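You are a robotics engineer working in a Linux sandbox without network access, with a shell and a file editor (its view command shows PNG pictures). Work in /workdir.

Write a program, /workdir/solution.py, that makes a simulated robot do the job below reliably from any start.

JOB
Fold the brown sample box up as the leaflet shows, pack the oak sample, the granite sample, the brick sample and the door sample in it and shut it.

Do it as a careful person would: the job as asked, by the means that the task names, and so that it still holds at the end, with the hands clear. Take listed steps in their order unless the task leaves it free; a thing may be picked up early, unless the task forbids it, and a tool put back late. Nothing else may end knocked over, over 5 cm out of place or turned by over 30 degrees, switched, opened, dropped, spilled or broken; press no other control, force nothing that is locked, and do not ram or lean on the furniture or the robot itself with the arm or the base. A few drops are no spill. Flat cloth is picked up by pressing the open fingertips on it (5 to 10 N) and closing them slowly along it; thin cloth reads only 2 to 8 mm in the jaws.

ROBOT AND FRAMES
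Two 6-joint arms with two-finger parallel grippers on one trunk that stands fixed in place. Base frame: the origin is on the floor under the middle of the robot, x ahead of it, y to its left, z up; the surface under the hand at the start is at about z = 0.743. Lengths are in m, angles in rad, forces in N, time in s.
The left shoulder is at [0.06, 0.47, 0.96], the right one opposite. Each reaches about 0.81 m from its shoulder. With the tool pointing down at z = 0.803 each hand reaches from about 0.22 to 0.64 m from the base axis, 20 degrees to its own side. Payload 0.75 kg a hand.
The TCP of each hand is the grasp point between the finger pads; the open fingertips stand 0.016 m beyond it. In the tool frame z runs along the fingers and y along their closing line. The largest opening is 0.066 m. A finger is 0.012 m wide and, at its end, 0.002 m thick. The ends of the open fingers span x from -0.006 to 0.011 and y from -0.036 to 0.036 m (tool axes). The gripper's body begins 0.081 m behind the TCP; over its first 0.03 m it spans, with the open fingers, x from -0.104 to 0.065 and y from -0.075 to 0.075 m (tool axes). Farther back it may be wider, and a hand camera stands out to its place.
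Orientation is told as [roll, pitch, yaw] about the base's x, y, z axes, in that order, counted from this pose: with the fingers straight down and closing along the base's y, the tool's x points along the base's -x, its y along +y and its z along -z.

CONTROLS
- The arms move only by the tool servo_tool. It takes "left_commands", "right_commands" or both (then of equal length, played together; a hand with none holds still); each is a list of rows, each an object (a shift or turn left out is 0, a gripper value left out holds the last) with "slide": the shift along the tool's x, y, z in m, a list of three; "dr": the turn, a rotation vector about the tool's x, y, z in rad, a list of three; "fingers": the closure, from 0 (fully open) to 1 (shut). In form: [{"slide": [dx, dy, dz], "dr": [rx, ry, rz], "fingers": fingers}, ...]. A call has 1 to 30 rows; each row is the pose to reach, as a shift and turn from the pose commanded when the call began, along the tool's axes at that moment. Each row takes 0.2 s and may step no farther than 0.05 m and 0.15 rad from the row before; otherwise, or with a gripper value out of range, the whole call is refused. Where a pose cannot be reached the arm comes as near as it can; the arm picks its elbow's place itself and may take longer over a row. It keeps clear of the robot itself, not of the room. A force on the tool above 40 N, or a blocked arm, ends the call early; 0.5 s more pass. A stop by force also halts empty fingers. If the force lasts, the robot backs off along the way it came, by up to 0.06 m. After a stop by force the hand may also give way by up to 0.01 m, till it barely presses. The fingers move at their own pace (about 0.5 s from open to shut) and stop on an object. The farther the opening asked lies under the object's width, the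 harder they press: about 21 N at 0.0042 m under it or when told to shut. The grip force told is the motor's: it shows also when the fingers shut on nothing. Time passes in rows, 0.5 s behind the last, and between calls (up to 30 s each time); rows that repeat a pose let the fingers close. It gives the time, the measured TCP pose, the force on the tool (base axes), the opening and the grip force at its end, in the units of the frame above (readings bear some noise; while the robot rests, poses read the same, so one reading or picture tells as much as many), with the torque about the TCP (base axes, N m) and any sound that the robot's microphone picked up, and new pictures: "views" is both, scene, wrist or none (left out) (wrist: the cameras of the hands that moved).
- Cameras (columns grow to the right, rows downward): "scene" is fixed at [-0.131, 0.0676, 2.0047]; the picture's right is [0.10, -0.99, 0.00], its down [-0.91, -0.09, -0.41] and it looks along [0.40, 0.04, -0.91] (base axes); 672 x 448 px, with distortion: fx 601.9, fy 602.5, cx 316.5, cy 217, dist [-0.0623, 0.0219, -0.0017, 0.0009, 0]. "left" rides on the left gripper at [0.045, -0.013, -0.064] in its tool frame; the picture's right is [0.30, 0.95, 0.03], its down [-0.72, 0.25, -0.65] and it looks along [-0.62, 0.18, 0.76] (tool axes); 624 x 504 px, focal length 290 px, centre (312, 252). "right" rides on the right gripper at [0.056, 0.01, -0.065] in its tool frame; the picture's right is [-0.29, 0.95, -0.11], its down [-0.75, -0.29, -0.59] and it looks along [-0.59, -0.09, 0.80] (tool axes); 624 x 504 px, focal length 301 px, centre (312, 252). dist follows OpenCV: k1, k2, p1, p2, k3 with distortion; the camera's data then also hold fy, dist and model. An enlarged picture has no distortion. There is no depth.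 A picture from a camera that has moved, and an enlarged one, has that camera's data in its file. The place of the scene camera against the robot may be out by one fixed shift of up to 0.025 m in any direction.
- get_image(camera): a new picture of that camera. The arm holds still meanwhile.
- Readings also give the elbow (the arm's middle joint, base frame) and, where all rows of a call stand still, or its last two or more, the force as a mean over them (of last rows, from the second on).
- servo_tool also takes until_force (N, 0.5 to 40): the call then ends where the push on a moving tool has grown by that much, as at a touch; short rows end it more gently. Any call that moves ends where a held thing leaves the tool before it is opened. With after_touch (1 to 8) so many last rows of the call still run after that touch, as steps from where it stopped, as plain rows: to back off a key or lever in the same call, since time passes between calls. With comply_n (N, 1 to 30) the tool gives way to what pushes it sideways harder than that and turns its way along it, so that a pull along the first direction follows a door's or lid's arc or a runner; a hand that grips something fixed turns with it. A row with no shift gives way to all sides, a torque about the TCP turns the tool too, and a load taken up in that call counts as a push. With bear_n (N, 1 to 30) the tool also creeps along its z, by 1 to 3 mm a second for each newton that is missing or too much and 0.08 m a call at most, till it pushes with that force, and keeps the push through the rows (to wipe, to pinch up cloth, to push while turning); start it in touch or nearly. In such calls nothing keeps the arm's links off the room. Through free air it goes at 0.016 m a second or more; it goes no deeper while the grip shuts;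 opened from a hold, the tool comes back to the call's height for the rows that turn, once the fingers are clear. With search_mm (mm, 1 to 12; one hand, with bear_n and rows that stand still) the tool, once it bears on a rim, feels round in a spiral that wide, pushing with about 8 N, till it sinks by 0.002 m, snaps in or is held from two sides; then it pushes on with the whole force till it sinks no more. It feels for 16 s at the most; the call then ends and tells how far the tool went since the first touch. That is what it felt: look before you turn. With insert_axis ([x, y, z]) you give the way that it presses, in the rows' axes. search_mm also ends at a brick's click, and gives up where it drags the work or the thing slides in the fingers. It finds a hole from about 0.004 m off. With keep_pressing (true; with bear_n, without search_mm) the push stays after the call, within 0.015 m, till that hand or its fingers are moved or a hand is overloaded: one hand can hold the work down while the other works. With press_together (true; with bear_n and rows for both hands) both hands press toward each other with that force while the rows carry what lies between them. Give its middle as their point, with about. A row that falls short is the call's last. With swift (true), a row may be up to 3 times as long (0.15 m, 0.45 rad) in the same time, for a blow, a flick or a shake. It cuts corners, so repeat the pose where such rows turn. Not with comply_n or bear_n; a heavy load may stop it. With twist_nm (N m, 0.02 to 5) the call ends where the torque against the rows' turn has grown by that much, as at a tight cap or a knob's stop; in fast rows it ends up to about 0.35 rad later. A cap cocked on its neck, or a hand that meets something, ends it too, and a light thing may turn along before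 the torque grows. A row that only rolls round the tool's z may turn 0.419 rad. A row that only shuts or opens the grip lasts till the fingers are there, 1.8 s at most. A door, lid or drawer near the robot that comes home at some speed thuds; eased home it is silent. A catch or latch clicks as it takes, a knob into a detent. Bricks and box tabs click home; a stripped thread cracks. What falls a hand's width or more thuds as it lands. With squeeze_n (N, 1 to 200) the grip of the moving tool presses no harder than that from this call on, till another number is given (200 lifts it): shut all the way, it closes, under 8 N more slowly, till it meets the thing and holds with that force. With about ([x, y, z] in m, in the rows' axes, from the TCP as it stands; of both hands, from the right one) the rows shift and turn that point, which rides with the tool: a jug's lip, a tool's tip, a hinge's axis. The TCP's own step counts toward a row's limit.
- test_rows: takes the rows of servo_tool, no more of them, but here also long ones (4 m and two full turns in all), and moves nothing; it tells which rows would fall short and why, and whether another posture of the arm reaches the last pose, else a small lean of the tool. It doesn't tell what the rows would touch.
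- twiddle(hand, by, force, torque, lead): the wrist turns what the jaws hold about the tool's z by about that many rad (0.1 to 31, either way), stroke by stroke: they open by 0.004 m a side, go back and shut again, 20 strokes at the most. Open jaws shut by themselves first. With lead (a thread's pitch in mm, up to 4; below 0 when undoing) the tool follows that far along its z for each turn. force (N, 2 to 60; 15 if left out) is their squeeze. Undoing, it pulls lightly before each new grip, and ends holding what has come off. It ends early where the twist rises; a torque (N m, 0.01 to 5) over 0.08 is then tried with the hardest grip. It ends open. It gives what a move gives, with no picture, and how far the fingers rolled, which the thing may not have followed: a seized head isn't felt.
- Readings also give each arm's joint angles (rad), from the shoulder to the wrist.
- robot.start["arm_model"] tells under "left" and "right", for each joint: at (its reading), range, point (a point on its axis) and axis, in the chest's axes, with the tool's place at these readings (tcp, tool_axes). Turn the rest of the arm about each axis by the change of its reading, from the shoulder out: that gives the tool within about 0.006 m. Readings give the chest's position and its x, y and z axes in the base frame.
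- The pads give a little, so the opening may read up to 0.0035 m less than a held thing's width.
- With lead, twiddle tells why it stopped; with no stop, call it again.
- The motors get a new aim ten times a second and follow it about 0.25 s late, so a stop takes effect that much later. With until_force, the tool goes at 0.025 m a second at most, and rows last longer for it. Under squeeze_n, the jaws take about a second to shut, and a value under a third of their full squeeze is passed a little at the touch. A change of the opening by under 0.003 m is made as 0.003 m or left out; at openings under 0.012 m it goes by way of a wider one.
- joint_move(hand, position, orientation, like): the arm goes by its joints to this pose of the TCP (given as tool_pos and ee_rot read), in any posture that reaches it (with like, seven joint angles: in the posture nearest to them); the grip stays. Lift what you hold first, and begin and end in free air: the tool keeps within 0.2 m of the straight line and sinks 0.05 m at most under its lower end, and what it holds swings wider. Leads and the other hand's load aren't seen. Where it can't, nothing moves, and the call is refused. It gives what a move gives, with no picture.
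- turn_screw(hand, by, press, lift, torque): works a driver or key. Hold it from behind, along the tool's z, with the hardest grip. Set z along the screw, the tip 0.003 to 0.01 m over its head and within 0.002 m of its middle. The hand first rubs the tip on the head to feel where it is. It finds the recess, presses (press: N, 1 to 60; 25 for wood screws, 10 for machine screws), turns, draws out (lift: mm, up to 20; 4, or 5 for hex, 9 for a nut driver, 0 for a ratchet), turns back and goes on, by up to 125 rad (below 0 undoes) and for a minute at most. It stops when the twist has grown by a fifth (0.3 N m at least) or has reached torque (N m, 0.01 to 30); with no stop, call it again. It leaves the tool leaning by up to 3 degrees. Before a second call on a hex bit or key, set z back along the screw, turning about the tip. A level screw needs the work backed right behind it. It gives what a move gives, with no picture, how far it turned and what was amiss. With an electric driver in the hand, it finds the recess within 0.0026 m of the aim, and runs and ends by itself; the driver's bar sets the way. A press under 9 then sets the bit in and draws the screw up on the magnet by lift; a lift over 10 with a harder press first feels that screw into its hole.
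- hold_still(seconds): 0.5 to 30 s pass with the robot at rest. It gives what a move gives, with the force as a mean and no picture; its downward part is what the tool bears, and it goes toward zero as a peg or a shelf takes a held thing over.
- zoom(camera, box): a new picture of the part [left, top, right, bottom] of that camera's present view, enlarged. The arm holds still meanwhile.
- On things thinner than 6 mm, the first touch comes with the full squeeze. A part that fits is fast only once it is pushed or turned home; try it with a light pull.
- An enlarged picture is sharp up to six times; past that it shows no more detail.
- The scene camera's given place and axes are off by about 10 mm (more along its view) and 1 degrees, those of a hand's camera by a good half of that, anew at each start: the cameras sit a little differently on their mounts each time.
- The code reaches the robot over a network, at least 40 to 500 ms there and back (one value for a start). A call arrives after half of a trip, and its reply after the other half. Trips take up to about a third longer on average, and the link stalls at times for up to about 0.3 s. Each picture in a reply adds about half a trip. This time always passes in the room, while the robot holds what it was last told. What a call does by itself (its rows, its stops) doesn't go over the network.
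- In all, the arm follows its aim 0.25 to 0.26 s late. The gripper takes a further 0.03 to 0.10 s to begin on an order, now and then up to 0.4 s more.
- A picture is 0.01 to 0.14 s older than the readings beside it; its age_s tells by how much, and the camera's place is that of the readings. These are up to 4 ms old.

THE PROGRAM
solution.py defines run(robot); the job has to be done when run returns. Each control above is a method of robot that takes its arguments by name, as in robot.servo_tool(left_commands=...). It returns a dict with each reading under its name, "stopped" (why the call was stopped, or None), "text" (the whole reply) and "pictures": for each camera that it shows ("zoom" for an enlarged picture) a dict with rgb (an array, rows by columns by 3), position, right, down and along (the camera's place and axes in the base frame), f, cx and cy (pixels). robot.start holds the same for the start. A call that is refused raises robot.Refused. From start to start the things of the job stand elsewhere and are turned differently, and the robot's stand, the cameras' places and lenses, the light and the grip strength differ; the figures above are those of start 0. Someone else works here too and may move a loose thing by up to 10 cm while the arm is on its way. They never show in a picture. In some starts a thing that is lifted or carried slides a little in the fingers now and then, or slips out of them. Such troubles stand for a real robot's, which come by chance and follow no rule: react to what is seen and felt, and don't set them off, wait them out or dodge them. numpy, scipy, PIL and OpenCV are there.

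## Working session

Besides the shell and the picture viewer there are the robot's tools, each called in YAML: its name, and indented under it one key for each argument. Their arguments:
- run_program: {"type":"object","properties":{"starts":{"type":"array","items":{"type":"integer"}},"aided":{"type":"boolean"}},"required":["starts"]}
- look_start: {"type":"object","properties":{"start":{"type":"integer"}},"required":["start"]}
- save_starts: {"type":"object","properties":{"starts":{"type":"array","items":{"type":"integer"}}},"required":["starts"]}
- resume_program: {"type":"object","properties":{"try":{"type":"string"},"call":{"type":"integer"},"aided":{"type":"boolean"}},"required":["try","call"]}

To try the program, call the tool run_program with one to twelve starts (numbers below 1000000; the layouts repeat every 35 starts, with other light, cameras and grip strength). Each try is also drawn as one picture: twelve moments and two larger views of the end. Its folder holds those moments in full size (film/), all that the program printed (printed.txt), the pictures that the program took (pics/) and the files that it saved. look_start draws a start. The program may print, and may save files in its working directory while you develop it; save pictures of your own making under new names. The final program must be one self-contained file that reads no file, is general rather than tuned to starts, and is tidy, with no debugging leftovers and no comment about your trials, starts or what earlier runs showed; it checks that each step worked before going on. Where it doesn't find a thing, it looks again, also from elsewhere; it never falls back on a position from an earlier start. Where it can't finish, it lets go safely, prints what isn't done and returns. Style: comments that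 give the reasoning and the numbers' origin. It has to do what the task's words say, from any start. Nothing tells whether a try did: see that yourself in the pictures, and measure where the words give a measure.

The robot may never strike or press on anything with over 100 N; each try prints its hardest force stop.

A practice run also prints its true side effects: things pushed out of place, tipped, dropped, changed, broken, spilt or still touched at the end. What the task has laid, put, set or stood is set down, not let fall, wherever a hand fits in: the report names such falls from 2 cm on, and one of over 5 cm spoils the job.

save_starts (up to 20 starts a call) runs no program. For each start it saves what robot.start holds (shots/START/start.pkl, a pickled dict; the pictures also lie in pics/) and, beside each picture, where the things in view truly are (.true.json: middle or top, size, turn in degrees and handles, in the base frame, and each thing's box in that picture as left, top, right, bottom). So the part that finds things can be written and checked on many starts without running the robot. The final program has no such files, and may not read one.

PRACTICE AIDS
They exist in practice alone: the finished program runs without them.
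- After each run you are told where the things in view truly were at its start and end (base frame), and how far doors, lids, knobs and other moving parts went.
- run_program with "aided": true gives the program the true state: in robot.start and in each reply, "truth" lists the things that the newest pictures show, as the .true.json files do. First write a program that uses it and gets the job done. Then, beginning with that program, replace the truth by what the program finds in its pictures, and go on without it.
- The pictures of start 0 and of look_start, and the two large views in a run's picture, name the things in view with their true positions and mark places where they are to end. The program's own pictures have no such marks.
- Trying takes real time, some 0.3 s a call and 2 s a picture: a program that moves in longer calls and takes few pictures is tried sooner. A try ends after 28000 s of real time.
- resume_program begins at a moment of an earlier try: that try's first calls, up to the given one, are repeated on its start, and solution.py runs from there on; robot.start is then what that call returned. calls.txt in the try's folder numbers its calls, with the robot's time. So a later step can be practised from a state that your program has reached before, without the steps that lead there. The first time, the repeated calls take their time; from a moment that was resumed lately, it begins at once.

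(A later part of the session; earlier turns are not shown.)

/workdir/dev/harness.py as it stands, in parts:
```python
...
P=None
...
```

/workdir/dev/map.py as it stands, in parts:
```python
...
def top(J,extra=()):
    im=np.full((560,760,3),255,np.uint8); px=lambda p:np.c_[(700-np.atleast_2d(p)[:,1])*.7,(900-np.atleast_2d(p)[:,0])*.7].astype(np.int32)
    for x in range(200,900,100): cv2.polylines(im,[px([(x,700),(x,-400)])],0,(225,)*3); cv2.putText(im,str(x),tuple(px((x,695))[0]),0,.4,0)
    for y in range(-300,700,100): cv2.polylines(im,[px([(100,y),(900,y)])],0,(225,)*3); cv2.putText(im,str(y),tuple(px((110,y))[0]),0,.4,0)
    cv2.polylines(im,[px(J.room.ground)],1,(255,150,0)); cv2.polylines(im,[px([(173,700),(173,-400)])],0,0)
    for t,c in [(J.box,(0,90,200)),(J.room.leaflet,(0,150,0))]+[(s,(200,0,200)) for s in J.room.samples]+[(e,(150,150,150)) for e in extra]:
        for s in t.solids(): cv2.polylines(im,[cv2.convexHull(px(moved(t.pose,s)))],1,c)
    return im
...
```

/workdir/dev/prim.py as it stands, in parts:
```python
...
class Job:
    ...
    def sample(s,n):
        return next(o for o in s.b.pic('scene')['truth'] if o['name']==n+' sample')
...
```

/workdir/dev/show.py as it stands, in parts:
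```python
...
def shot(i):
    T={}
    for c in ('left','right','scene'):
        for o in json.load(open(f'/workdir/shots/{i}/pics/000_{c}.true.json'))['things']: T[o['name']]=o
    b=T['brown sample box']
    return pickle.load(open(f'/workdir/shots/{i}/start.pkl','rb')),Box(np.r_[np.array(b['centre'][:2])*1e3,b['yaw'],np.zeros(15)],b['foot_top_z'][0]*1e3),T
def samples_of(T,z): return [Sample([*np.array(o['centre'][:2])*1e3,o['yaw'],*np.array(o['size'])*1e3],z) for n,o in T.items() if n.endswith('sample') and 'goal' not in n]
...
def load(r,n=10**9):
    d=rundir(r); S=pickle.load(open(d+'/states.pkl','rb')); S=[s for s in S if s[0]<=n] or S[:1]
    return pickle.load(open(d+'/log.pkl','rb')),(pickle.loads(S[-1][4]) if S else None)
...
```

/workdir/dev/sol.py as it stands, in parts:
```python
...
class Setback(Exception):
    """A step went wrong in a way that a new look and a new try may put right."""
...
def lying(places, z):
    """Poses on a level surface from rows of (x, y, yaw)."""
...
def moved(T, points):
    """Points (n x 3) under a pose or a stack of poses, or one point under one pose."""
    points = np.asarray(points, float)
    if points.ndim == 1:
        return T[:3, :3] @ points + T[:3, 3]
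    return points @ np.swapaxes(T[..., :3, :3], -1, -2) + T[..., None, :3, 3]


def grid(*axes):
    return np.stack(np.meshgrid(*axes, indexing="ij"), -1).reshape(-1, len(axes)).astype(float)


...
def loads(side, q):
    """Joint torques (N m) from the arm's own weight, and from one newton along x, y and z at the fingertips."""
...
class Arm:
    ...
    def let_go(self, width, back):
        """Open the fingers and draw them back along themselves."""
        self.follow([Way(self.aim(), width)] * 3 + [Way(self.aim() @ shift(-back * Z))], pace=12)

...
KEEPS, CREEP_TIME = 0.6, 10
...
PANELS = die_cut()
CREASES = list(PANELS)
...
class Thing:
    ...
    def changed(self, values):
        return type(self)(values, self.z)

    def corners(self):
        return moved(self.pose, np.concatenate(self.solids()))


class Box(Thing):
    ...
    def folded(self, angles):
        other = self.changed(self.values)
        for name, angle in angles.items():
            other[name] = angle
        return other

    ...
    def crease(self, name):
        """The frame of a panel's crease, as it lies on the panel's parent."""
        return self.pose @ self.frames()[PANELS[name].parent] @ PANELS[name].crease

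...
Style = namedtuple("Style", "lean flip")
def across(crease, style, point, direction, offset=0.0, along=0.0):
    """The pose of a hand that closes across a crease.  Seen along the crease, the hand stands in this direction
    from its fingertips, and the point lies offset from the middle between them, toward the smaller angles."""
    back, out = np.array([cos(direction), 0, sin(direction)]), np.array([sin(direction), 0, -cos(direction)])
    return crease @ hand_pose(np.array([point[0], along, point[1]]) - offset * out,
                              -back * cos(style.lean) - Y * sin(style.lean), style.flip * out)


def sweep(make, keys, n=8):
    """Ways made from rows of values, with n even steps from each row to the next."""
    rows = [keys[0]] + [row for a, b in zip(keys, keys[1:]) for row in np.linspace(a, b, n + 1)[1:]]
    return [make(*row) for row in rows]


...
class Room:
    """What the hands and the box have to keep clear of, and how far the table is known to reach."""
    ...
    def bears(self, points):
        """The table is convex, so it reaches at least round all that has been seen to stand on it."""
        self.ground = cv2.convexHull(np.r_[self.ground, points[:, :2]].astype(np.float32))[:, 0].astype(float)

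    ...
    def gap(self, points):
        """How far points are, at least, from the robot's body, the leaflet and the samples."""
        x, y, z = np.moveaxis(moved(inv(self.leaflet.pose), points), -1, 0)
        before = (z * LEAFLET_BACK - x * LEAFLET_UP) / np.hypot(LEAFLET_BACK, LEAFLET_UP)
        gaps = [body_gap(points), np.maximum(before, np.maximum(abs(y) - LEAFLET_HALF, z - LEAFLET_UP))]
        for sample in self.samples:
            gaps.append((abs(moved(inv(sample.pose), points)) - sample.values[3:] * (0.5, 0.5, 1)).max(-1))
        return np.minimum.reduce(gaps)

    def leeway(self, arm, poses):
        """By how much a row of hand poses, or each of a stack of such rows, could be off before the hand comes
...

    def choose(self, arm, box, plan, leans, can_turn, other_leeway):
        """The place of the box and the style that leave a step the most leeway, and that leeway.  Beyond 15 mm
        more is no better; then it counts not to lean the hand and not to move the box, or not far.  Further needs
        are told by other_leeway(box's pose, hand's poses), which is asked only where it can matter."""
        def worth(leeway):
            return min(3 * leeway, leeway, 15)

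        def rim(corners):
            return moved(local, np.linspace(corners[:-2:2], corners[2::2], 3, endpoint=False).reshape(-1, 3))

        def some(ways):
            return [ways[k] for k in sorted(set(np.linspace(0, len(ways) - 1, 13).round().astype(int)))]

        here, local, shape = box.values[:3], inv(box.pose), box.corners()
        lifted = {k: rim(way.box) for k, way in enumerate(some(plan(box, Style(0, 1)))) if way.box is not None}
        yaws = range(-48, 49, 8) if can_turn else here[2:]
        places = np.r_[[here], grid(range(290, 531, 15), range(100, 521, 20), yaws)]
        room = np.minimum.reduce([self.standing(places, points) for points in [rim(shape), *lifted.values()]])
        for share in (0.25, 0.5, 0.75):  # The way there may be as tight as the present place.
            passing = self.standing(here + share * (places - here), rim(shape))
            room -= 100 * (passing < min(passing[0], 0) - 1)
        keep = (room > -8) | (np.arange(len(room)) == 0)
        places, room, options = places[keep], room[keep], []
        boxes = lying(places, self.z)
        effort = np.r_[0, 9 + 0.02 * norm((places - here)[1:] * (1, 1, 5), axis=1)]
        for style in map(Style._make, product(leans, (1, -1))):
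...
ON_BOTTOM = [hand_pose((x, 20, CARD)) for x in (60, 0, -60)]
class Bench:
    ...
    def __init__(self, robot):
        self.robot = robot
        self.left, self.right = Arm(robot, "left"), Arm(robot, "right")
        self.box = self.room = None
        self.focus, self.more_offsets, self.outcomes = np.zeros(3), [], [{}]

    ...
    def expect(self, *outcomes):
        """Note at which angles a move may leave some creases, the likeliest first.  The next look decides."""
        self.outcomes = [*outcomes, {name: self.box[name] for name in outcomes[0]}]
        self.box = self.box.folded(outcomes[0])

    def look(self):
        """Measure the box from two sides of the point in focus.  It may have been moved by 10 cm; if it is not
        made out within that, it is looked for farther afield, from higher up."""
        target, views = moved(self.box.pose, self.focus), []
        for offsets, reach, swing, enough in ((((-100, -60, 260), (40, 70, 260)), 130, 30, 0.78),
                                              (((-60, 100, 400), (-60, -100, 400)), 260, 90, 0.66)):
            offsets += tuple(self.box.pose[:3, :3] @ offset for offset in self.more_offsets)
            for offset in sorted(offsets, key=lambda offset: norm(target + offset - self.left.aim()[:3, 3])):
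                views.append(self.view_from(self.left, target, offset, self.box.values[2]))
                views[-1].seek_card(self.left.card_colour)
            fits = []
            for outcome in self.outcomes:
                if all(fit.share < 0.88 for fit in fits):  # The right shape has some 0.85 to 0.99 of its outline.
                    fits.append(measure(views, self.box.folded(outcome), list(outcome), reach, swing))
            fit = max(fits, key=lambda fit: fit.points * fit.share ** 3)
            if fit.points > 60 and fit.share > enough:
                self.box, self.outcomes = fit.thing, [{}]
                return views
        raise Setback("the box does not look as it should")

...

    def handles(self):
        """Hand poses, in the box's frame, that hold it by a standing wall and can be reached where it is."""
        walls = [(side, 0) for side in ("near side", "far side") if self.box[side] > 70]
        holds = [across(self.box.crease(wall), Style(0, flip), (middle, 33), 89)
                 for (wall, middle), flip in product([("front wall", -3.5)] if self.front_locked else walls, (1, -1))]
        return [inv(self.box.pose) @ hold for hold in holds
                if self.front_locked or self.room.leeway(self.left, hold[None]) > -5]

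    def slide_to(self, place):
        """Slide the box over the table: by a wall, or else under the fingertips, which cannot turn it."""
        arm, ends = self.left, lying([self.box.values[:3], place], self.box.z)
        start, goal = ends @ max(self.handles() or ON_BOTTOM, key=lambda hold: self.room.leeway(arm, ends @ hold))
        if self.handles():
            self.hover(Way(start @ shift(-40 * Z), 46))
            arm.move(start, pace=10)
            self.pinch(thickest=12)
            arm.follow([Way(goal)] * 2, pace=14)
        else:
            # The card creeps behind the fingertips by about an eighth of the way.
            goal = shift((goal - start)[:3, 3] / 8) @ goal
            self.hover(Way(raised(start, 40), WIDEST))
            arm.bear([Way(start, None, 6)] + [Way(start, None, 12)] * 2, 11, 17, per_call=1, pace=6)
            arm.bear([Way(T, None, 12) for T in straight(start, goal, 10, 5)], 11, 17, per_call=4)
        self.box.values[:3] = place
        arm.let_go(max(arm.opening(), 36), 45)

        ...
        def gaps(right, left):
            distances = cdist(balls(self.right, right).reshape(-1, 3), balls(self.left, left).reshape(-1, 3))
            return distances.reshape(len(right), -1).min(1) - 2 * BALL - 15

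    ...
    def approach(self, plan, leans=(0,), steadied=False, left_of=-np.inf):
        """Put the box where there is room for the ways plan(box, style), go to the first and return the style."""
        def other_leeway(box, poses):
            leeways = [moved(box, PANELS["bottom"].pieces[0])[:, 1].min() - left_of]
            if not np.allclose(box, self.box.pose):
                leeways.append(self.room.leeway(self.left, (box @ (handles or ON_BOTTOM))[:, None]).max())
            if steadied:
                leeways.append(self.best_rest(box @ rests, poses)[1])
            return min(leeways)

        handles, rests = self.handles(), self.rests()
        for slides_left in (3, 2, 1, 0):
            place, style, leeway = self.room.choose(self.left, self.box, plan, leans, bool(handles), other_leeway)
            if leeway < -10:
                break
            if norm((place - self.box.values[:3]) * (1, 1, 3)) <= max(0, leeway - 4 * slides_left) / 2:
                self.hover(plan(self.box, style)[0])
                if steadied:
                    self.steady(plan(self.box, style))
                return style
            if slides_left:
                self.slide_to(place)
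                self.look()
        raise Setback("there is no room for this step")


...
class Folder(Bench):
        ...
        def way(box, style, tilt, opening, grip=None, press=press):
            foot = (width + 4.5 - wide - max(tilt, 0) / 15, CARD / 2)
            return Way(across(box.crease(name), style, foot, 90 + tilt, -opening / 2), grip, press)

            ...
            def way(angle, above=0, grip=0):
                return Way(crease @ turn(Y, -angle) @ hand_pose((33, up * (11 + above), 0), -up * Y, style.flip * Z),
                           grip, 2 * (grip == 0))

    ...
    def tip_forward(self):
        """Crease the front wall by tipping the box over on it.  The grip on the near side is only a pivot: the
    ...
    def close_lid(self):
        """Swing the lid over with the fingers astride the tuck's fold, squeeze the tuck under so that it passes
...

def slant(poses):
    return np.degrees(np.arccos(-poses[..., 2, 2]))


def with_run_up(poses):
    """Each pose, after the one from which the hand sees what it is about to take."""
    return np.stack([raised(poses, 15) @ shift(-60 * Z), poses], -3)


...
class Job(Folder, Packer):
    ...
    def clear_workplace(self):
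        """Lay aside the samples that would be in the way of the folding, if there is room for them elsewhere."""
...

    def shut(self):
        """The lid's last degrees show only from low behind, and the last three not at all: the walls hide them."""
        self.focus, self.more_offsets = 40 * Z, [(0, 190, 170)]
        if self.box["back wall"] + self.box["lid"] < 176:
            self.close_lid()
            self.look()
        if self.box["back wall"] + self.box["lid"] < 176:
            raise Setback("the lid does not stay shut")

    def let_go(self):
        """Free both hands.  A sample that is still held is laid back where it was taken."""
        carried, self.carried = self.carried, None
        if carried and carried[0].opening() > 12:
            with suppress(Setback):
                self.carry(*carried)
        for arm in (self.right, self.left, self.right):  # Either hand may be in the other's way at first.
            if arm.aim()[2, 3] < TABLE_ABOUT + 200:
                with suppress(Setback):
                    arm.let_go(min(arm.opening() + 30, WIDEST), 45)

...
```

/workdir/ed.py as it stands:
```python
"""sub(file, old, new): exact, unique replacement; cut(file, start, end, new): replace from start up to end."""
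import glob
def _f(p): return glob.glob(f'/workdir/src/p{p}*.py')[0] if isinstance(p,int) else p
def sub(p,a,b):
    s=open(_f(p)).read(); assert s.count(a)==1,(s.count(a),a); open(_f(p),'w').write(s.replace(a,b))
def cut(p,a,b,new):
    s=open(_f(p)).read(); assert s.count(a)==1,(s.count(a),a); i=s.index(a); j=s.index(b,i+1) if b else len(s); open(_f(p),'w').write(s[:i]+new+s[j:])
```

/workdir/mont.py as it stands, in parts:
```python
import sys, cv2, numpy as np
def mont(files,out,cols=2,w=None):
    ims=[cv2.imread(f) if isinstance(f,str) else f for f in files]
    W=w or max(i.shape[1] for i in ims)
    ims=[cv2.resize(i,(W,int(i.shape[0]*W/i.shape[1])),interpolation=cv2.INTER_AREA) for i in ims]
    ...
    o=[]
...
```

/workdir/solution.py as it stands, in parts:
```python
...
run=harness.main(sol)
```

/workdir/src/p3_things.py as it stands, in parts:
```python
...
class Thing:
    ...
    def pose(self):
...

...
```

```bash
cd /workdir; cat dev/map.py; ./py dev/map.py 078_start40:385; cat dev/dry.py
```

```text
"""map.py RUN:n ...: top view of what the program knows"""
from show import *
def top(J,extra=()):
    im=np.full((560,760,3),255,np.uint8); px=lambda p:np.c_[(700-np.atleast_2d(p)[:,1])*.7,(900-np.atleast_2d(p)[:,0])*.7].astype(np.int32)
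    for x in range(200,900,100): cv2.polylines(im,[px([(x,700),(x,-400)])],0,(225,)*3); cv2.putText(im,str(x),tuple(px((x,695))[0]),0,.4,0)
    for y in range(-300,700,100): cv2.polylines(im,[px([(100,y),(900,y)])],0,(225,)*3); cv2.putText(im,str(y),tuple(px((110,y))[0]),0,.4,0)
    cv2.polylines(im,[px(J.room.ground)],1,(255,150,0)); cv2.polylines(im,[px([(173,700),(173,-400)])],0,0)
    for t,c in [(J.box,(0,90,200)),(J.room.leaflet,(0,150,0))]+[(s,(200,0,200)) for s in J.room.samples]+[(e,(150,150,150)) for e in extra]:
        for s in t.solids(): cv2.polylines(im,[cv2.convexHull(px(moved(t.pose,s)))],1,c)
    return im
if __name__=='__main__':
    cv2.imwrite('/workdir/tmp/o.png',np.hstack([top(load(a.split(':')[0],int(a.split(':')[1]))[1]) for a in sys.argv[1:]]))
"""dry.py RUN[:drop distance]: plan all steps offline"""
from show import *
from multiprocessing import Pool
import os; WHY=3
class Stop(Exception): pass
def dry(a):
    r,d=(a+':0').split(':')[:2]; S=pickle.load(open(rundir(r)+'/states.pkl','rb')); J=pickle.loads([s for s in S if s[3]>=2][0][4]); out=[]
    for k,v in dict(packed=[],carried=None).items(): J.__dict__.setdefault(k,v)
    J.room.__dict__.setdefault('tray',[])
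    J.room.samples=[s for s in J.room.samples if norm(s.values[:2]-(400,200))>float(d)]; J.left.clicks=J.right.clicks=0
    ch=J.room.choose; last=[]
    def choose(arm,box,plan,leans,can,other):
        last[:]=p,st,l=ch(arm,box,plan,leans,can,other); R=J.room; choose.why=''
        if l<WHY:
            b=box.changed(np.r_[p,box.values[3:]]); W=plan(b,st); W=[W[k] for k in sorted(set(np.linspace(0,len(W)-1,13).round().astype(int)))]; T=np.array([w.pose for w in W]); q=posture(arm.side,T)-arm.error[:6]; jl=150*np.minimum(q-EASY_LOW,EASY_HIGH-q)
            P=moved(T,HAND_OUTLINE); g=R.gap(P)-10; k=np.unravel_index(g.argmin(),g.shape); kj=np.unravel_index(jl.argmin(),jl.shape)
            choose.why=' (yaw%d %s j%d@%d=%.1f:%.0f hand@%d%s:%.0f stand:%.0f foot:%.0f lift:%.0f fore:%.0f other:%.0f)'%(p[2],tuple(st),kj[1],kj[0],q[kj],jl.min(),k[0],P[k].round(),g.min(),R.gap(b.corners()).min()-8,R.footing(moved(b.pose,PANELS['bottom'].pieces[0])).min()+10,min([R.gap(w.box).min()-8 for w in W if w.box is not None]+[99]),min([forearm_gap(arm,w.pose[None],w.box[None])[0] for w in W if w.box is not None]+[99]),other(b.pose,T))
        return last
    J.room.choose=choose; J.look=lambda:None
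    def slide(p): J.box.values[:3]=p
    J.slide_to=slide; J.hover=J.steady=lambda w:None; ap=J.approach
    def approach(*a,**k): ap(*a,**k); raise Stop
    J.approach=approach
    def do(m,*args,then={}):
        try: getattr(J,m)(*args)
        except (Stop,Setback): pass
        p='%d,%d'%tuple(last[0][:2]); out.append('%s%s %.0f'%(m[:4],'' if p==do.p and not choose.why else ' '+p,last[2])+choose.why if choose.why or not os.environ.get('Q') else ''); do.p=p; J.box=J.box.folded(then)
    do.p=0
    def flap(n,a): do('pry_up',n,then={n:20}); do('bend',n,a/KEEPS,then={n:a,**{e:-9 for e in CREASES if PANELS[e].parent==n}})
    for s in ('far','near'): flap(s+' side',88)
    for s in ('far','near'): do('turn_ear',s+' front ear',141,then={s+' front ear':85})
    do('tip_forward',then={'front wall':50}); J.box.values[:2]=moved(J.box.pose,-35*Y)[:2]
    do('roll_front',then={'front wall':90,'wall top':85,'inner wall':95}); J.left.clicks=2
    for s in ('far','near'): do('turn_ear',s+' back ear',148,then={s+' back ear':88})
    do('swing_tray',94,38,then={'bottom':38})
    for s in ('far','near'): flap(s+' wing',95)
    flap('tuck',65); do('swing_tray',0,then={'bottom':0,'back wall':35}); do('place_tray'); do('close_lid')
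    return a+' '+'; '.join(filter(None,out))
if __name__=='__main__':
    for o in Pool(8).map(dry,sys.argv[1:]): print(o)
```

View /workdir/tmp/o.png

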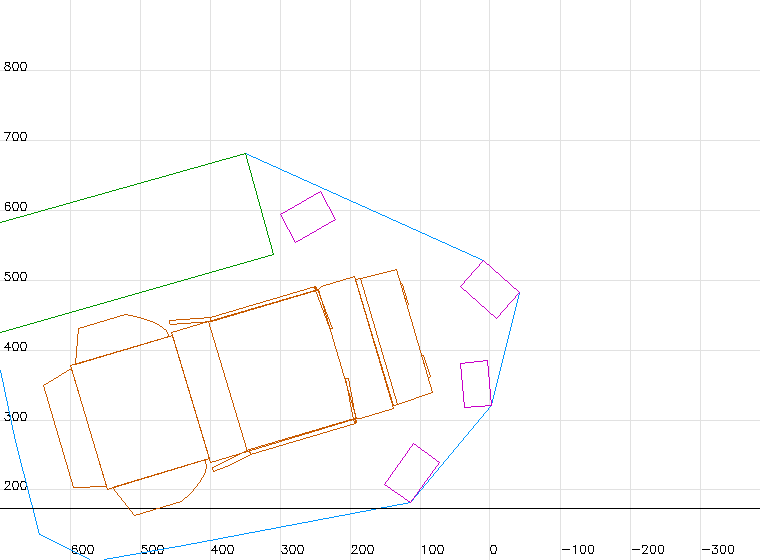

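```bash
cd /workdir; Q=1 ./py dev/dry.py 078_start40 078_start40:195 078_start40:205 078_start40:300; for i in 35 36 37 38 39 41 42 43 49 50 51; do grep -h -B1 "choose.*lee -" runs/078_start$i/log.txt | grep -v "^--" | sed -E 's/ +/ /g; s/ [0-9]+s / /' | tr '\n' ';' | cut -c1-400; echo " <- $i"; done
```

```text
078_start40 turn 350,300 3 (yaw16 (0, 1) j4@9=0.7:76 hand@1[249. 158. 780.]:20 stand:25 foot:106 lift:99 fore:99 other:3); tip_ 395,300 -11 (yaw16 (0, 1) j1@8=1.2:-11 hand@6[362. -16. 772.]:7 stand:-7 foot:124 lift:3 fore:-6 other:31)
078_start40:195 tip_ 395,300 -11 (yaw16 (0, 1) j1@8=1.2:-11 hand@8[407. -12. 758.]:17 stand:-7 foot:124 lift:5 fore:-6 other:31)
078_start40:205 tip_ 365,260 -7 (yaw8 (0, 1) j1@8=1.2:-6 hand@1[201. 197. 855.]:18 stand:-3 foot:114 lift:-4 fore:-7 other:inf)
078_start40:300 tip_ 365,260 -7 (yaw8 (0, 1) j1@8=1.2:-6 hand@1[201. 197. 855.]:18 stand:-3 foot:114 lift:6 fore:-7 other:inf)
 <- 35
80 pry_up far side;80 choose [440. 220. -18.] 0 1 lee -2;139 look 486 310 -30.7 (d-2,-5,-1 t0) n166 0.98 F23;139 choose [486. 310. -31.] -16 1 lee -2;185 look 502 333 -33.0 (d-1,-4,-1 t0) n161 0.94 F24;185 choose [502. 333. -33.] -16 1 lee -3;220 bend far side 146.7;220 choose [495. 339. -34.] 8 -1 lee -1;283 pry_up near side;283 choose [490. 183. 8.] 0 1 lee -1;324 look 472 208 5.0 (d-3,-2,-1 t0)
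 <- 36
 <- 37
 <- 38
 <- 39
 <- 41
 <- 42
 <- 43
 <- 49
 <- 50
353 look 364 395 8.1 (d-3,-2,0 t0) n162 0.92 F6;353 choose [364. 395. 8.] 0 1 lee -1;
 <- 51
```

```bash
cd /workdir; ls shots | tr '\n' ' '; cat > dev/d.py <<'E'
from show import *
import os
for i in sorted(map(int,os.listdir('/workdir/shots'))):
    if i>19: continue
    s,b,T=shot(i); l=[o for n,o in T.items() if 'leaflet' in n]
    print(i,b.values[:3].round(),[(moved(inv(b.pose),np.array(o['centre'])*1e3)[:2].round(),round(o['yaw']-b.values[2])) for o in l],' '.join('%d,%d'%tuple(moved(inv(b.pose),x.pose[:3,3])[:2]) for x in samples_of(T,b.z)))
E
./py dev/d.py; cat src/p3_things.py | sed -n '60,118p'
```

```text
0 1 10 11 12 13 14 15 16 17 18 19 2 3 4 5 6 7 8 9 0 [335. 189.  25.] [] 77,-323 -41,-232 -207,-322 -58,-329
1 [473. 166. -17.] [] 40,-288 162,-362 -7,-394 163,-207
2 [338. 257.  30.] [(array([ 283., -257.]), -125)] -241,-342 -166,-248 -79,-341 8,-426
3 [360. 281. -15.] [] 146,-423 45,-313 3,-413 197,-216
4 [412. 201. -10.] [] 193,-351 174,-211 -30,-278 0,-425
5 [272. 373.  15.] [(array([321., -66.]), -89)] -114,-241 106,-410 -18,-358 90,-226
6 [388. 204.  12.] [] -104,-217 67,-365 -92,-360 13,-283
7 [439. 310.   7.] [] -66,-364 -232,-404 -159,-330 69,-445
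8 [358. 203. -26.] [] 233,-307 178,-210 327,-236 54,-338
9 [374. 169.  12.] [] 27,-261 -75,-255 -78,-377 157,-354
10 [423. 291.   9.] [] -168,-196 -45,-293 192,-210 63,-336
11 [407. 134.   0.] [] 219,-217 18,-363 -21,-273 117,-363
12 [375. 388.  13.] [(array([263.,  82.]), -92)] -133,-341 64,-315 -21,-317 38,-407
13 [398. 283. -17.] [] 53,-398 169,-198 105,-267 210,-288
14 [447. 251. -31.] [] 121,-250 62,-308 206,-175 256,-335
15 [459. 227.   1.] [] 7,-407 94,-373 -234,-346 -67,-306
16 [362. 254.  22.] [] 15,-379 -58,-294 -140,-201 -81,-373
17 [347. 178.  23.] [] -17,-247 121,-417 -129,-227 -111,-318
18 [289. 169.  -8.] [(array([343.,  45.]), -88)] 197,-266 -23,-333 81,-258 165,-384
19 [381. 346.   7.] [] 63,-393 63,-494 -141,-299 -44,-315
    @property
    def pose(self):
        return lying(self.values[:3], self.z)

    def changed(self, values):
        return type(self)(values, self.z)

    def corners(self):
        return moved(self.pose, np.concatenate(self.solids()))


class Box(Thing):
    """The box, with the angle of each crease; box[name] is that angle."""

    def __getitem__(self, name):
        return self.values[3 + CREASES.index(name)]

    def __setitem__(self, name, angle):
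        self.values[3 + CREASES.index(name)] = angle

    def folded(self, angles):
        other = self.changed(self.values)
        for name, angle in angles.items():
            other[name] = angle
        return other

    def frames(self):
        frames = {None: np.eye(4)}
        for (name, panel), angle in zip(PANELS.items(), self.values[3:]):
            frames[name] = frames[panel.parent] @ turn(panel.crease[:3, 1], -angle, panel.crease[:3, 3])
        return frames

    def crease(self, name):
        """The frame of a panel's crease, as it lies on the panel's parent."""
        return self.pose @ self.frames()[PANELS[name].parent] @ PANELS[name].crease

    def solids(self):
        return [moved(F, piece) for name, F in self.frames().items() if name for piece in PANELS[name].pieces]

    def part(self, name):
        """One panel as a thing by itself."""
        return SimpleNamespace(pose=self.pose, solids=lambda: [moved(self.frames()[name], PANELS[name].pieces[0])])


class Sample(Thing):
    """A sample, with its length, width and thickness."""

    USUAL = (68.0, 45.0, 20.5)

    def solids(self):
        return [grid((-0.5, 0.5), (-0.5, 0.5), (0, 1)) * self.values[3:]]


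class Leaflet(Thing):
    """The leaflet; its frame lies in the middle of its foot, with x pointing under it."""

    def solids(self):
        return [np.array([(x, y, z) for x, z in ((0, 0), (LEAFLET_BACK, LEAFLET_UP))
                          for y in (-LEAFLET_HALF, LEAFLET_HALF)])]
```

```bash
cd /workdir; cat > tmp/e.py <<'E'
from ed import *
sub(7,"        self.focus, self.more_offsets, self.outcomes = np.zeros(3), [], [{}]","        self.focus, self.outcomes = np.zeros(3), [{}]")
sub(7,"    def look(self):","    def look(self, *more_offsets):")
sub(7,"for offset in self.more_offsets)","for offset in more_offsets)")
cut(9,"    def shut(self):","    def let_go(self):",'''    def is_shut(self):
        """The lid's last degrees show only from low behind, where an open lid would be in the hand's way.  The
        last three do not show at all, for the walls hide them."""
        if self.box["back wall"] + self.box["lid"] > 150:
            self.expect({"back wall": 89, "lid": 92}, {"back wall": 85, "lid": 80})
            self.look((0, 190, 170))
        return self.box["back wall"] + self.box["lid"] > 176

    def shut(self):
        self.focus = 40 * Z
        if not self.is_shut():
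            self.close_lid()
            self.look()
            if not self.is_shut():
                raise Setback("the lid does not stay shut")

''')
cut(7,"    def handles(self):","    def slide_to(",'''    def handles(self):
        """Hand poses, in the box's frame, that hold it by a standing wall and can be reached where it is.  The
        locked front wall is stiff enough for a hand that leans to reach farther."""
        if self.front_locked:
            walls = [("front wall", -3.5, lean) for lean in (0, -12, 12, -24, 24)]
        else:
            walls = [(side, 0, 0) for side in ("near side", "far side") if self.box[side] > 70]
        holds = [across(self.box.crease(wall), Style(lean, flip), (middle, 33), 89)
                 for (wall, middle, lean), flip in product(walls, (1, -1))]
        leeways = [self.room.leeway(self.left, hold[None]) for hold in holds]
        least = min(max(leeways), -5) if self.front_locked else -5
        return [inv(self.box.pose) @ hold for hold, leeway in zip(holds, leeways) if leeway >= least]

''')
sub(7,'''        start, goal = ends @ max(self.handles() or ON_BOTTOM, key=lambda hold: self.room.leeway(arm, ends @ hold))
''','''        start, goal = ends @ max(self.handles() or ON_BOTTOM,
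                                 key=lambda hold: min(self.room.leeway(arm, ends @ hold), 30) - slant(hold))
''')
cut(9,"def slant(poses):","def with_run_up","")
sub(6,"def sweep(make",'''def slant(poses):
    return np.degrees(np.arccos(np.clip(-poses[..., 2, 2], -1, 1)))


def sweep(make''')
E
PYTHONPATH=. python3 tmp/e.py; cat > dev/d.py <<'E'
from show import *
import os
for i in range(20):
    s,b,T=shot(i); S=np.array([x.values[:2] for x in samples_of(T,b.z)]); P=np.r_[[b.values[:2]],S]; C=b.corners()
    print(i,b.values[:3].round(),'mean',P.mean(0).round(),'mid',((P.min(0)+P.max(0))/2).round(),'robot in box frame',moved(inv(b.pose),np.zeros(3))[:2].round(),'xmin',C[:,0].min().round(),S[:,0].min().round(),'xmax',S[:,0].max().round())
E
./py dev/d.py
```

```text
0 [335. 189.  25.] mean [395. -49.] mid [412.  -1.] robot in box frame [-383.  -30.] xmin 98.0 283.0 xmax 542.0
1 [473. 166. -17.] mean [468. -95.] mid [460. -31.] robot in box frame [-404. -297.] xmin 295.0 351.0 xmax 569.0
2 [338. 257.  30.] mean [391. -26.] mid [429.  48.] robot in box frame [-421.  -54.] xmin 86.0 300.0 xmax 558.0
3 [360. 281. -15.] mean [365.  -3.] mid [376.  58.] robot in box frame [-275. -365.] xmin 185.0 256.0 xmax 495.0
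4 [412. 201. -10.] mean [434. -60.] mid [440.  -8.] robot in box frame [-371. -269.] xmin 244.0 334.0 xmax 547.0
5 [272. 373.  15.] mean [348. 137.] mid [352. 188.] robot in box frame [-359. -290.] xmin 69.0 224.0 xmax 481.0
6 [388. 204.  12.] mean [416. -41.] mid [430.  18.] robot in box frame [-422. -119.] xmin 197.0 331.0 xmax 530.0
7 [439. 310.   7.] mean [399.  -6.] mid [410.  93.] robot in box frame [-474. -254.] xmin 269.0 258.0 xmax 562.0
8 [358. 203. -26.] mean [405. -63.] mid [404.  14.] robot in box frame [-233. -339.] xmin 171.0 259.0 xmax 549.0
9 [374. 169.  12.] mean [432. -74.] mid [478. -24.] robot in box frame [-401.  -88.] xmin 183.0 353.0 xmax 602.0
10 [423. 291.   9.] mean [464.  88.] mid [466. 130.] robot in box frame [-463. -221.] xmin 244.0 287.0 xmax 646.0
11 [407. 134.   0.] mean [ 474. -109.] mid [506. -48.] robot in box frame [-407. -134.] xmin 255.0 386.0 xmax 626.0
12 [375. 388.  13.] mean [427. 116.] mid [416. 194.] robot in box frame [-453. -294.] xmin 180.0 322.0 xmax 509.0
13 [398. 283. -17.] mean [434.  31.] mid [424.  84.] robot in box frame [-298. -387.] xmin 220.0 333.0 xmax 515.0
14 [447. 251. -31.] mean [448.   1.] mid [438.  41.] robot in box frame [-254. -445.] xmin 256.0 342.0 xmax 534.0
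15 [459. 227.   1.] mean [424. -61.] mid [396.  24.] robot in box frame [-463. -219.] xmin 306.0 231.0 xmax 560.0
16 [362. 254.  22.] mean [406.   2.] mid [413.  66.] robot in box frame [-431. -100.] xmin 134.0 307.0 xmax 519.0
17 [347. 178.  23.] mean [417. -56.] mid [470.  10.] robot in box frame [-389.  -28.] xmin 116.0 317.0 xmax 622.0
18 [289. 169.  -8.] mean [338. -89.] mid [334. -33.] robot in box frame [-263. -208.] xmin 124.0 219.0 xmax 448.0
19 [381. 346.   7.] mean [406.  46.] mid [390. 104.] robot in box frame [-420. -297.] xmin 211.0 277.0 xmax 504.0
```

```bash
cd /workdir; nproc; cat > tmp/e.py <<'E'
from ed import *
sub(6,"    def choose(self, arm, box, plan, leans, can_turn, other_leeway):","    def choose(self, arm, box, plan, leans, other_leeway, places):")
sub(6,'''        yaws = range(-48, 49, 8) if can_turn else here[2:]
        places = np.r_[[here], grid(range(290, 531, 15), range(100, 521, 20), yaws)]
''','''        places = np.r_[[here], places]
''')
sub(7,'''        for slides_left in (3, 2, 1, 0):
            place, style, leeway = self.room.choose(self.left, self.box, plan, leans, bool(handles), other_leeway)
''','''        for slides_left in (3, 2, 1, 0):
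            choose = partial(self.room.choose, self.left, self.box, plan, leans, other_leeway)
            yaws, turns = (range(-48, 49, 8), range(-6, 7, 2)) if handles else (self.box.values[2:3], [0])
            places = grid(range(290, 531, 15), range(100, 521, 20), yaws)
            place, style, leeway = choose(places if slides_left else places[:0])
            if leeway < -2 and slides_left:
                place, style, leeway = choose(place + grid(range(-24, 25, 4), range(-40, 41, 8), turns))
''')
E
PYTHONPATH=. python3 tmp/e.py; cat > dev/syn.py <<'E'
"""syn.py a b: dry folding on made-up layouts"""
from show import *
from multiprocessing import Pool
import os
class Stop(Exception): pass
def base(i):
    d=[d for k in (i,i+35) for d in sorted(glob.glob(f'/workdir/runs/07*_start{k}'))]
    for r in d[::-1]:
        S=[s for s in pickle.load(open(r+'/states.pkl','rb')) if s[3]==1]
        if S: return pickle.loads(S[0][4])
def layout(seed):
    g=np.random.default_rng(seed)
    while True:
        i=int(g.integers(20)) if seed>=20 else seed; J=base(i)
        if J is None:
            if seed<20: return
            continue
        s,b,T=shot(i); S=samples_of(T,J.box.z)
        for _ in range(30):
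            p=g.uniform((275,135,-31),(470,390,31)) if seed>=20 else J.box.values[:3]
            M=lying(p,0)@inv(lying(J.box.values[:3],0)); mv=lambda t:t.changed(np.r_[moved(M,np.r_[t.values[:2],0])[:2],t.values[2]+p[2]-J.box.values[2],t.values[3:]])
            P=np.array([mv(x).values[:2] for x in S])
            if seed<20 or P[:,0].min()>219 and P[:,0].max()<640 and mv(J.box).corners()[:,0].min()>65 and P[:,1].min()>-300:
                S=[mv(x) for x in S]; L=mv(J.room.leaflet); J.box=mv(J.box); J.room=Room(J.box); J.room.leaflet=L; J.room.samples=S
                for t in S+[L]: J.room.bears(t.corners())
                return J
def dry(seed):
    J=layout(seed); out=[]
    if J is None: return ''
    head='%d %s '%(seed,J.box.values[:3].round())
    for k,v in dict(packed=[],carried=None,underway=None).items(): J.__dict__.setdefault(k,v)
    no=lambda *a,**k:None; J.find_samples=J.park=J.carry=J.release=J.look=J.hover=J.steady=no; J.take=lambda *a:out.append('T')
    J.clear_workplace(); ch=J.room.choose; last=[]
    def choose(*a): last[:]=ch(*a); return last
    def slide(p): J.box.values[:3]=p
    J.room.choose=choose; J.slide_to=slide; ap=J.approach
    def approach(*a,**k): ap(*a,**k); raise Stop
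    J.approach=approach
    def do(m,*args,then={}):
        try: getattr(J,m)(*args)
        except Stop: e=''
        except Setback: e='!!'
        if last[2]<-2 or e: out.append('%s%s %.0f%s'%(m[:4],''.join(w[0] for a in args[:1] for w in str(a).split()),last[2],e))
        if os.environ.get('AT')==m: from map import top; cv2.imwrite('/workdir/tmp/o.png',top(J))
        J.box=J.box.folded(then)
    def flap(n,a): do('pry_up',n,then={n:20}); do('bend',n,a/KEEPS,then={n:a,**{e:-9 for e in CREASES if PANELS[e].parent==n}})
    for s in ('far','near'): flap(s+' side',88)
    for s in ('far','near'): do('turn_ear',s+' front ear',141,then={s+' front ear':85})
    do('tip_forward',then={'front wall':50}); J.box.values[:2]=moved(J.box.pose,-35*Y)[:2]
    do('roll_front',then={'front wall':90,'wall top':85,'inner wall':95}); J.left.clicks=2
    for s in ('far','near'): do('turn_ear',s+' back ear',148,then={s+' back ear':88})
    do('swing_tray',94,38,then={'bottom':38})
    for s in ('far','near'): flap(s+' wing',95)
    flap('tuck',65); do('swing_tray',0,then={'bottom':0,'back wall':35}); do('place_tray'); J.room.samples=[]; do('close_lid')
    return head+'; '.join(out) if set(out)-{'T'} else ''
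if __name__=='__main__':
    for o in Pool(8).map(dry,range(*map(int,sys.argv[1:3])) if len(sys.argv)==3 else map(int,sys.argv[1].split(','))):
        if o: print(o)
E
export OMP_NUM_THREADS=1 OPENBLAS_NUM_THREADS=1; time ./py dev/syn.py 0 100
```

```text
2
Still running in the background as job /tmp/bash_jobs.1000/708c71c73ca7 (pid 13337).
```

```bash
cd /workdir; ps aux | grep syn.py | awk '{print $3,$4,$10}' | tr '\n' ';'; free -m | head -2
```

```text
0.0 0.1 0:00;0.0 2.3 0:00;24.5 5.0 9:49;24.5 3.4 9:50;24.4 7.0 9:48;24.5 6.4 9:49;24.5 4.3 9:49;24.5 3.4 9:49;24.5 6.1 9:50;24.5 4.8 9:49;0.0 0.0 0:00;               total        used        free      shared  buff/cache   available
Mem:            3987        1682        2157          13         399        2304
```

```bash
cd /workdir; ps aux | grep syn.py | awk '{print $3,$8,$10}' | tr '\n' ';'
```

```text
0.0 S 0:00;0.0 Sl 0:00;24.5 R 14:47;24.5 R 14:47;24.4 R 14:46;24.5 R 14:48;24.5 R 14:47;24.5 R 14:47;24.5 R 14:48;24.5 R 14:47;0.0 S 0:00;
```

```bash
cd /workdir; ps aux | grep syn.py | awk '{print $3,$8,$10}' | tr '\n' ';'; which py-spy; ls -d runs/07*_start* | sed 's/.*start//' | sort -n | uniq | tr '\n' ' '; export OMP_NUM_THREADS=1 OPENBLAS_NUM_THREADS=1; cat > dev/d.py <<'E'
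from syn import *
import cProfile,pstats
cProfile.run('print(dry(5))','/tmp/prof'); pstats.Stats('/tmp/prof').sort_stats('cumtime').print_stats(14); print(time.process_time())
E
timeout 560 python3 dev/d.py | cut -c1-150 | grep -v '^$'
```

```text
0.0 S 0:00;0.0 Sl 0:00;24.5 R 19:45;24.5 R 19:44;24.5 R 19:44;24.5 R 19:46;24.5 R 19:45;24.5 R 19:45;24.5 R 19:45;24.5 R 19:44;0.0 S 0:00;0 1 2 3 4 5 6 7 8 9 10 11 12 13 14 15 16 17 18 19 35 36 37 38 39 40 41 42 43 49 50 51 5 [278. 369.  14.] T; tip_ -7
Mon Jan  4 15:05:25 2027    /tmp/prof
         7554148 function calls (7554107 primitive calls) in 406.820 seconds
   Ordered by: cumulative time
   List reduced from 401 to 14 due to restriction <14>
   ncalls  tottime  percall  cumtime  percall filename:lineno(function)
        1    0.000    0.000  406.867  406.867 {built-in method builtins.exec}
        1    0.000    0.000  406.867  406.867 <string>:1(<module>)
        1    0.000    0.000  406.867  406.867 /workdir/dev/syn.py:27(dry)
       20    0.000    0.000  405.616   20.281 /workdir/dev/syn.py:39(do)
       20    0.000    0.000  405.603   20.280 /workdir/dev/syn.py:37(approach)
       20    0.002    0.000  405.602   20.280 /workdir/dev/sol.py:1249(approach)
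       33    0.156    0.005  403.239   12.219 /workdir/dev/syn.py:34(choose)
       33    1.502    0.046  403.083   12.215 /workdir/dev/sol.py:947(choose)
     1807   31.248    0.017  288.327    0.160 /workdir/dev/sol.py:918(gap)
      238    0.869    0.004  251.664    1.057 /workdir/dev/sol.py:942(standing)
    80665  182.590    0.002  182.590    0.002 {method 'reduce' of 'numpy.ufunc' objects}
     8921    0.117    0.000  144.704    0.016 {method 'max' of 'numpy.ndarray' objects}
        5    0.000    0.000  106.771   21.354 /workdir/dev/syn.py:46(flap)
90.42598392which: no py-spy in (/usr/local/sbin:/usr/local/bin:/usr/sbin:/usr/bin:/sbin:/bin)
```

```bash
cat /tmp/bash_jobs.1000/708c71c73ca7/stdout
```

```text
2
5 [278. 369.  14.] T; tip_ -7
27 [314. 210.  27.] tip_ -6
38 [324. 319.   8.] tip_ -42!!
42 [361. 354.  12.] turnnfe -7; tip_ -15!!
46 [339. 199.  21.] tip_ -39!!
64 [357. 277.  12.] tip_ -3
69 [378. 356.  15.] turnnfe -8; tip_ -5
73 [334. 203.  30.] tip_ -40!!
75 [305. 304.  11.] turnnfe -4; tip_ -60!!
80 [279. 144.   6.] tip_ -6
81 [316. 368.   7.] T; pry_ns -15!!; bendns -16!!; turnnfe -2; tip_ -45!!
84 [319. 322.   9.] tip_ -40!!
88 [336. 217.  24.] tip_ -39!!; roll -4
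92 [290. 224. -10.] tip_ -5
```

```bash
cd /workdir; cat > tmp/e.py <<'E'
from ed import *
sub(6,'''            gaps.append((abs(moved(inv(sample.pose), points)) - sample.values[3:] * (0.5, 0.5, 1)).max(-1))
''','''            x, y, z = np.moveaxis(abs(moved(inv(sample.pose), points)) - sample.values[3:] * (0.5, 0.5, 1), -1, 0)
            gaps.append(np.maximum(x, np.maximum(y, z)))
''')
sub('dev/syn.py',"        try: getattr(J,m)(*args)\n","""        if os.environ.get('SAVE')==m:
            pickle.dump((J.box,J.room.samples,J.room.leaflet,J.room.ground),open(f'/workdir/tmp/syn{seed}.pkl','wb')); raise KeyError
        try: getattr(J,m)(*args)
""")
sub('dev/syn.py',"if __name__=='__main__':\n    for o in Pool(8).map(dry,","def safe(s):\n    try: return dry(s)\n    except KeyError: return ''\nif __name__=='__main__':\n    for o in Pool(2).imap(safe,")
sub('dev/syn.py',"print(o)","print(o,flush=True)")
E
PYTHONPATH=. python3 tmp/e.py; grep -n -A6 "^def moved" src/p1_geometry.py; export OMP_NUM_THREADS=1 OPENBLAS_NUM_THREADS=1; time SAVE=tip_forward ./py dev/syn.py 38,42,46,73,75,81,84,88,5
cat > dev/d.py <<'E'
from syn import *
from map import top
ims=[]
def state(seed):
    J=layout(seed); J.box,J.room.samples,J.room.leaflet,J.room.ground=pickle.load(open(f'/workdir/tmp/syn{seed}.pkl','rb')); return J
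def tip(J):
    no=lambda *a,**k:None; J.look=J.steady=no; ch=J.room.choose; last=[]
    def choose(*a): last[:]=ch(*a); return last
    def stop(*a): raise Setback
    J.room.choose=choose; J.slide_to=J.hover=stop
    try: J.tip_forward()
    except Setback: return last
def one(seed):
    J=state(seed); J.room.samples=[]; p,_,l=tip(J); J=state(seed); print(seed,J.box.values[:3].round(),p.round(),round(l))
    return top(J,[J.box.changed(np.r_[p,J.box.values[3:]])])[100:,:700]
if __name__=='__main__': mont(Pool(2).map(one,(38,42,46,73,75,81,84,88,5)),'/workdir/tmp/o.png',3,450)
E
time python3 dev/d.py
```

```text
98:def moved(T, points):
99-    """Points (n x 3) under a pose or a stack of poses, or one point under one pose."""
100-    points = np.asarray(points, float)
101-    if points.ndim == 1:
102-        return T[:3, :3] @ points + T[:3, 3]
103-    return points @ np.swapaxes(T[..., :3, :3], -1, -2) + T[..., None, :3, 3]
104-
38 [335. 320.  16.] [335. 320.  16.] -42
42 [361. 348.  12.] [407. 336.  20.] -7
84 [335. 300.  16.] [369. 264.  12.] -15
88 [365. 200.  24.] [365. 200.  24.] -39
46 [350. 180.  16.] [350. 180.  16.] -39
73 [350. 220.  16.] [350. 220.  16.] -40
75 [326. 320.  20.] [491.  60.  36.] -36
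81 [320. 348.  14.] [372. 276.  12.] -11
5 [365. 280.  16.] [361. 252.   6.] -6
real	0m31.337s
user	0m50.510s
sys	0m6.592s

real	0m7.995s
user	0m12.400s
sys	0m1.567s
```

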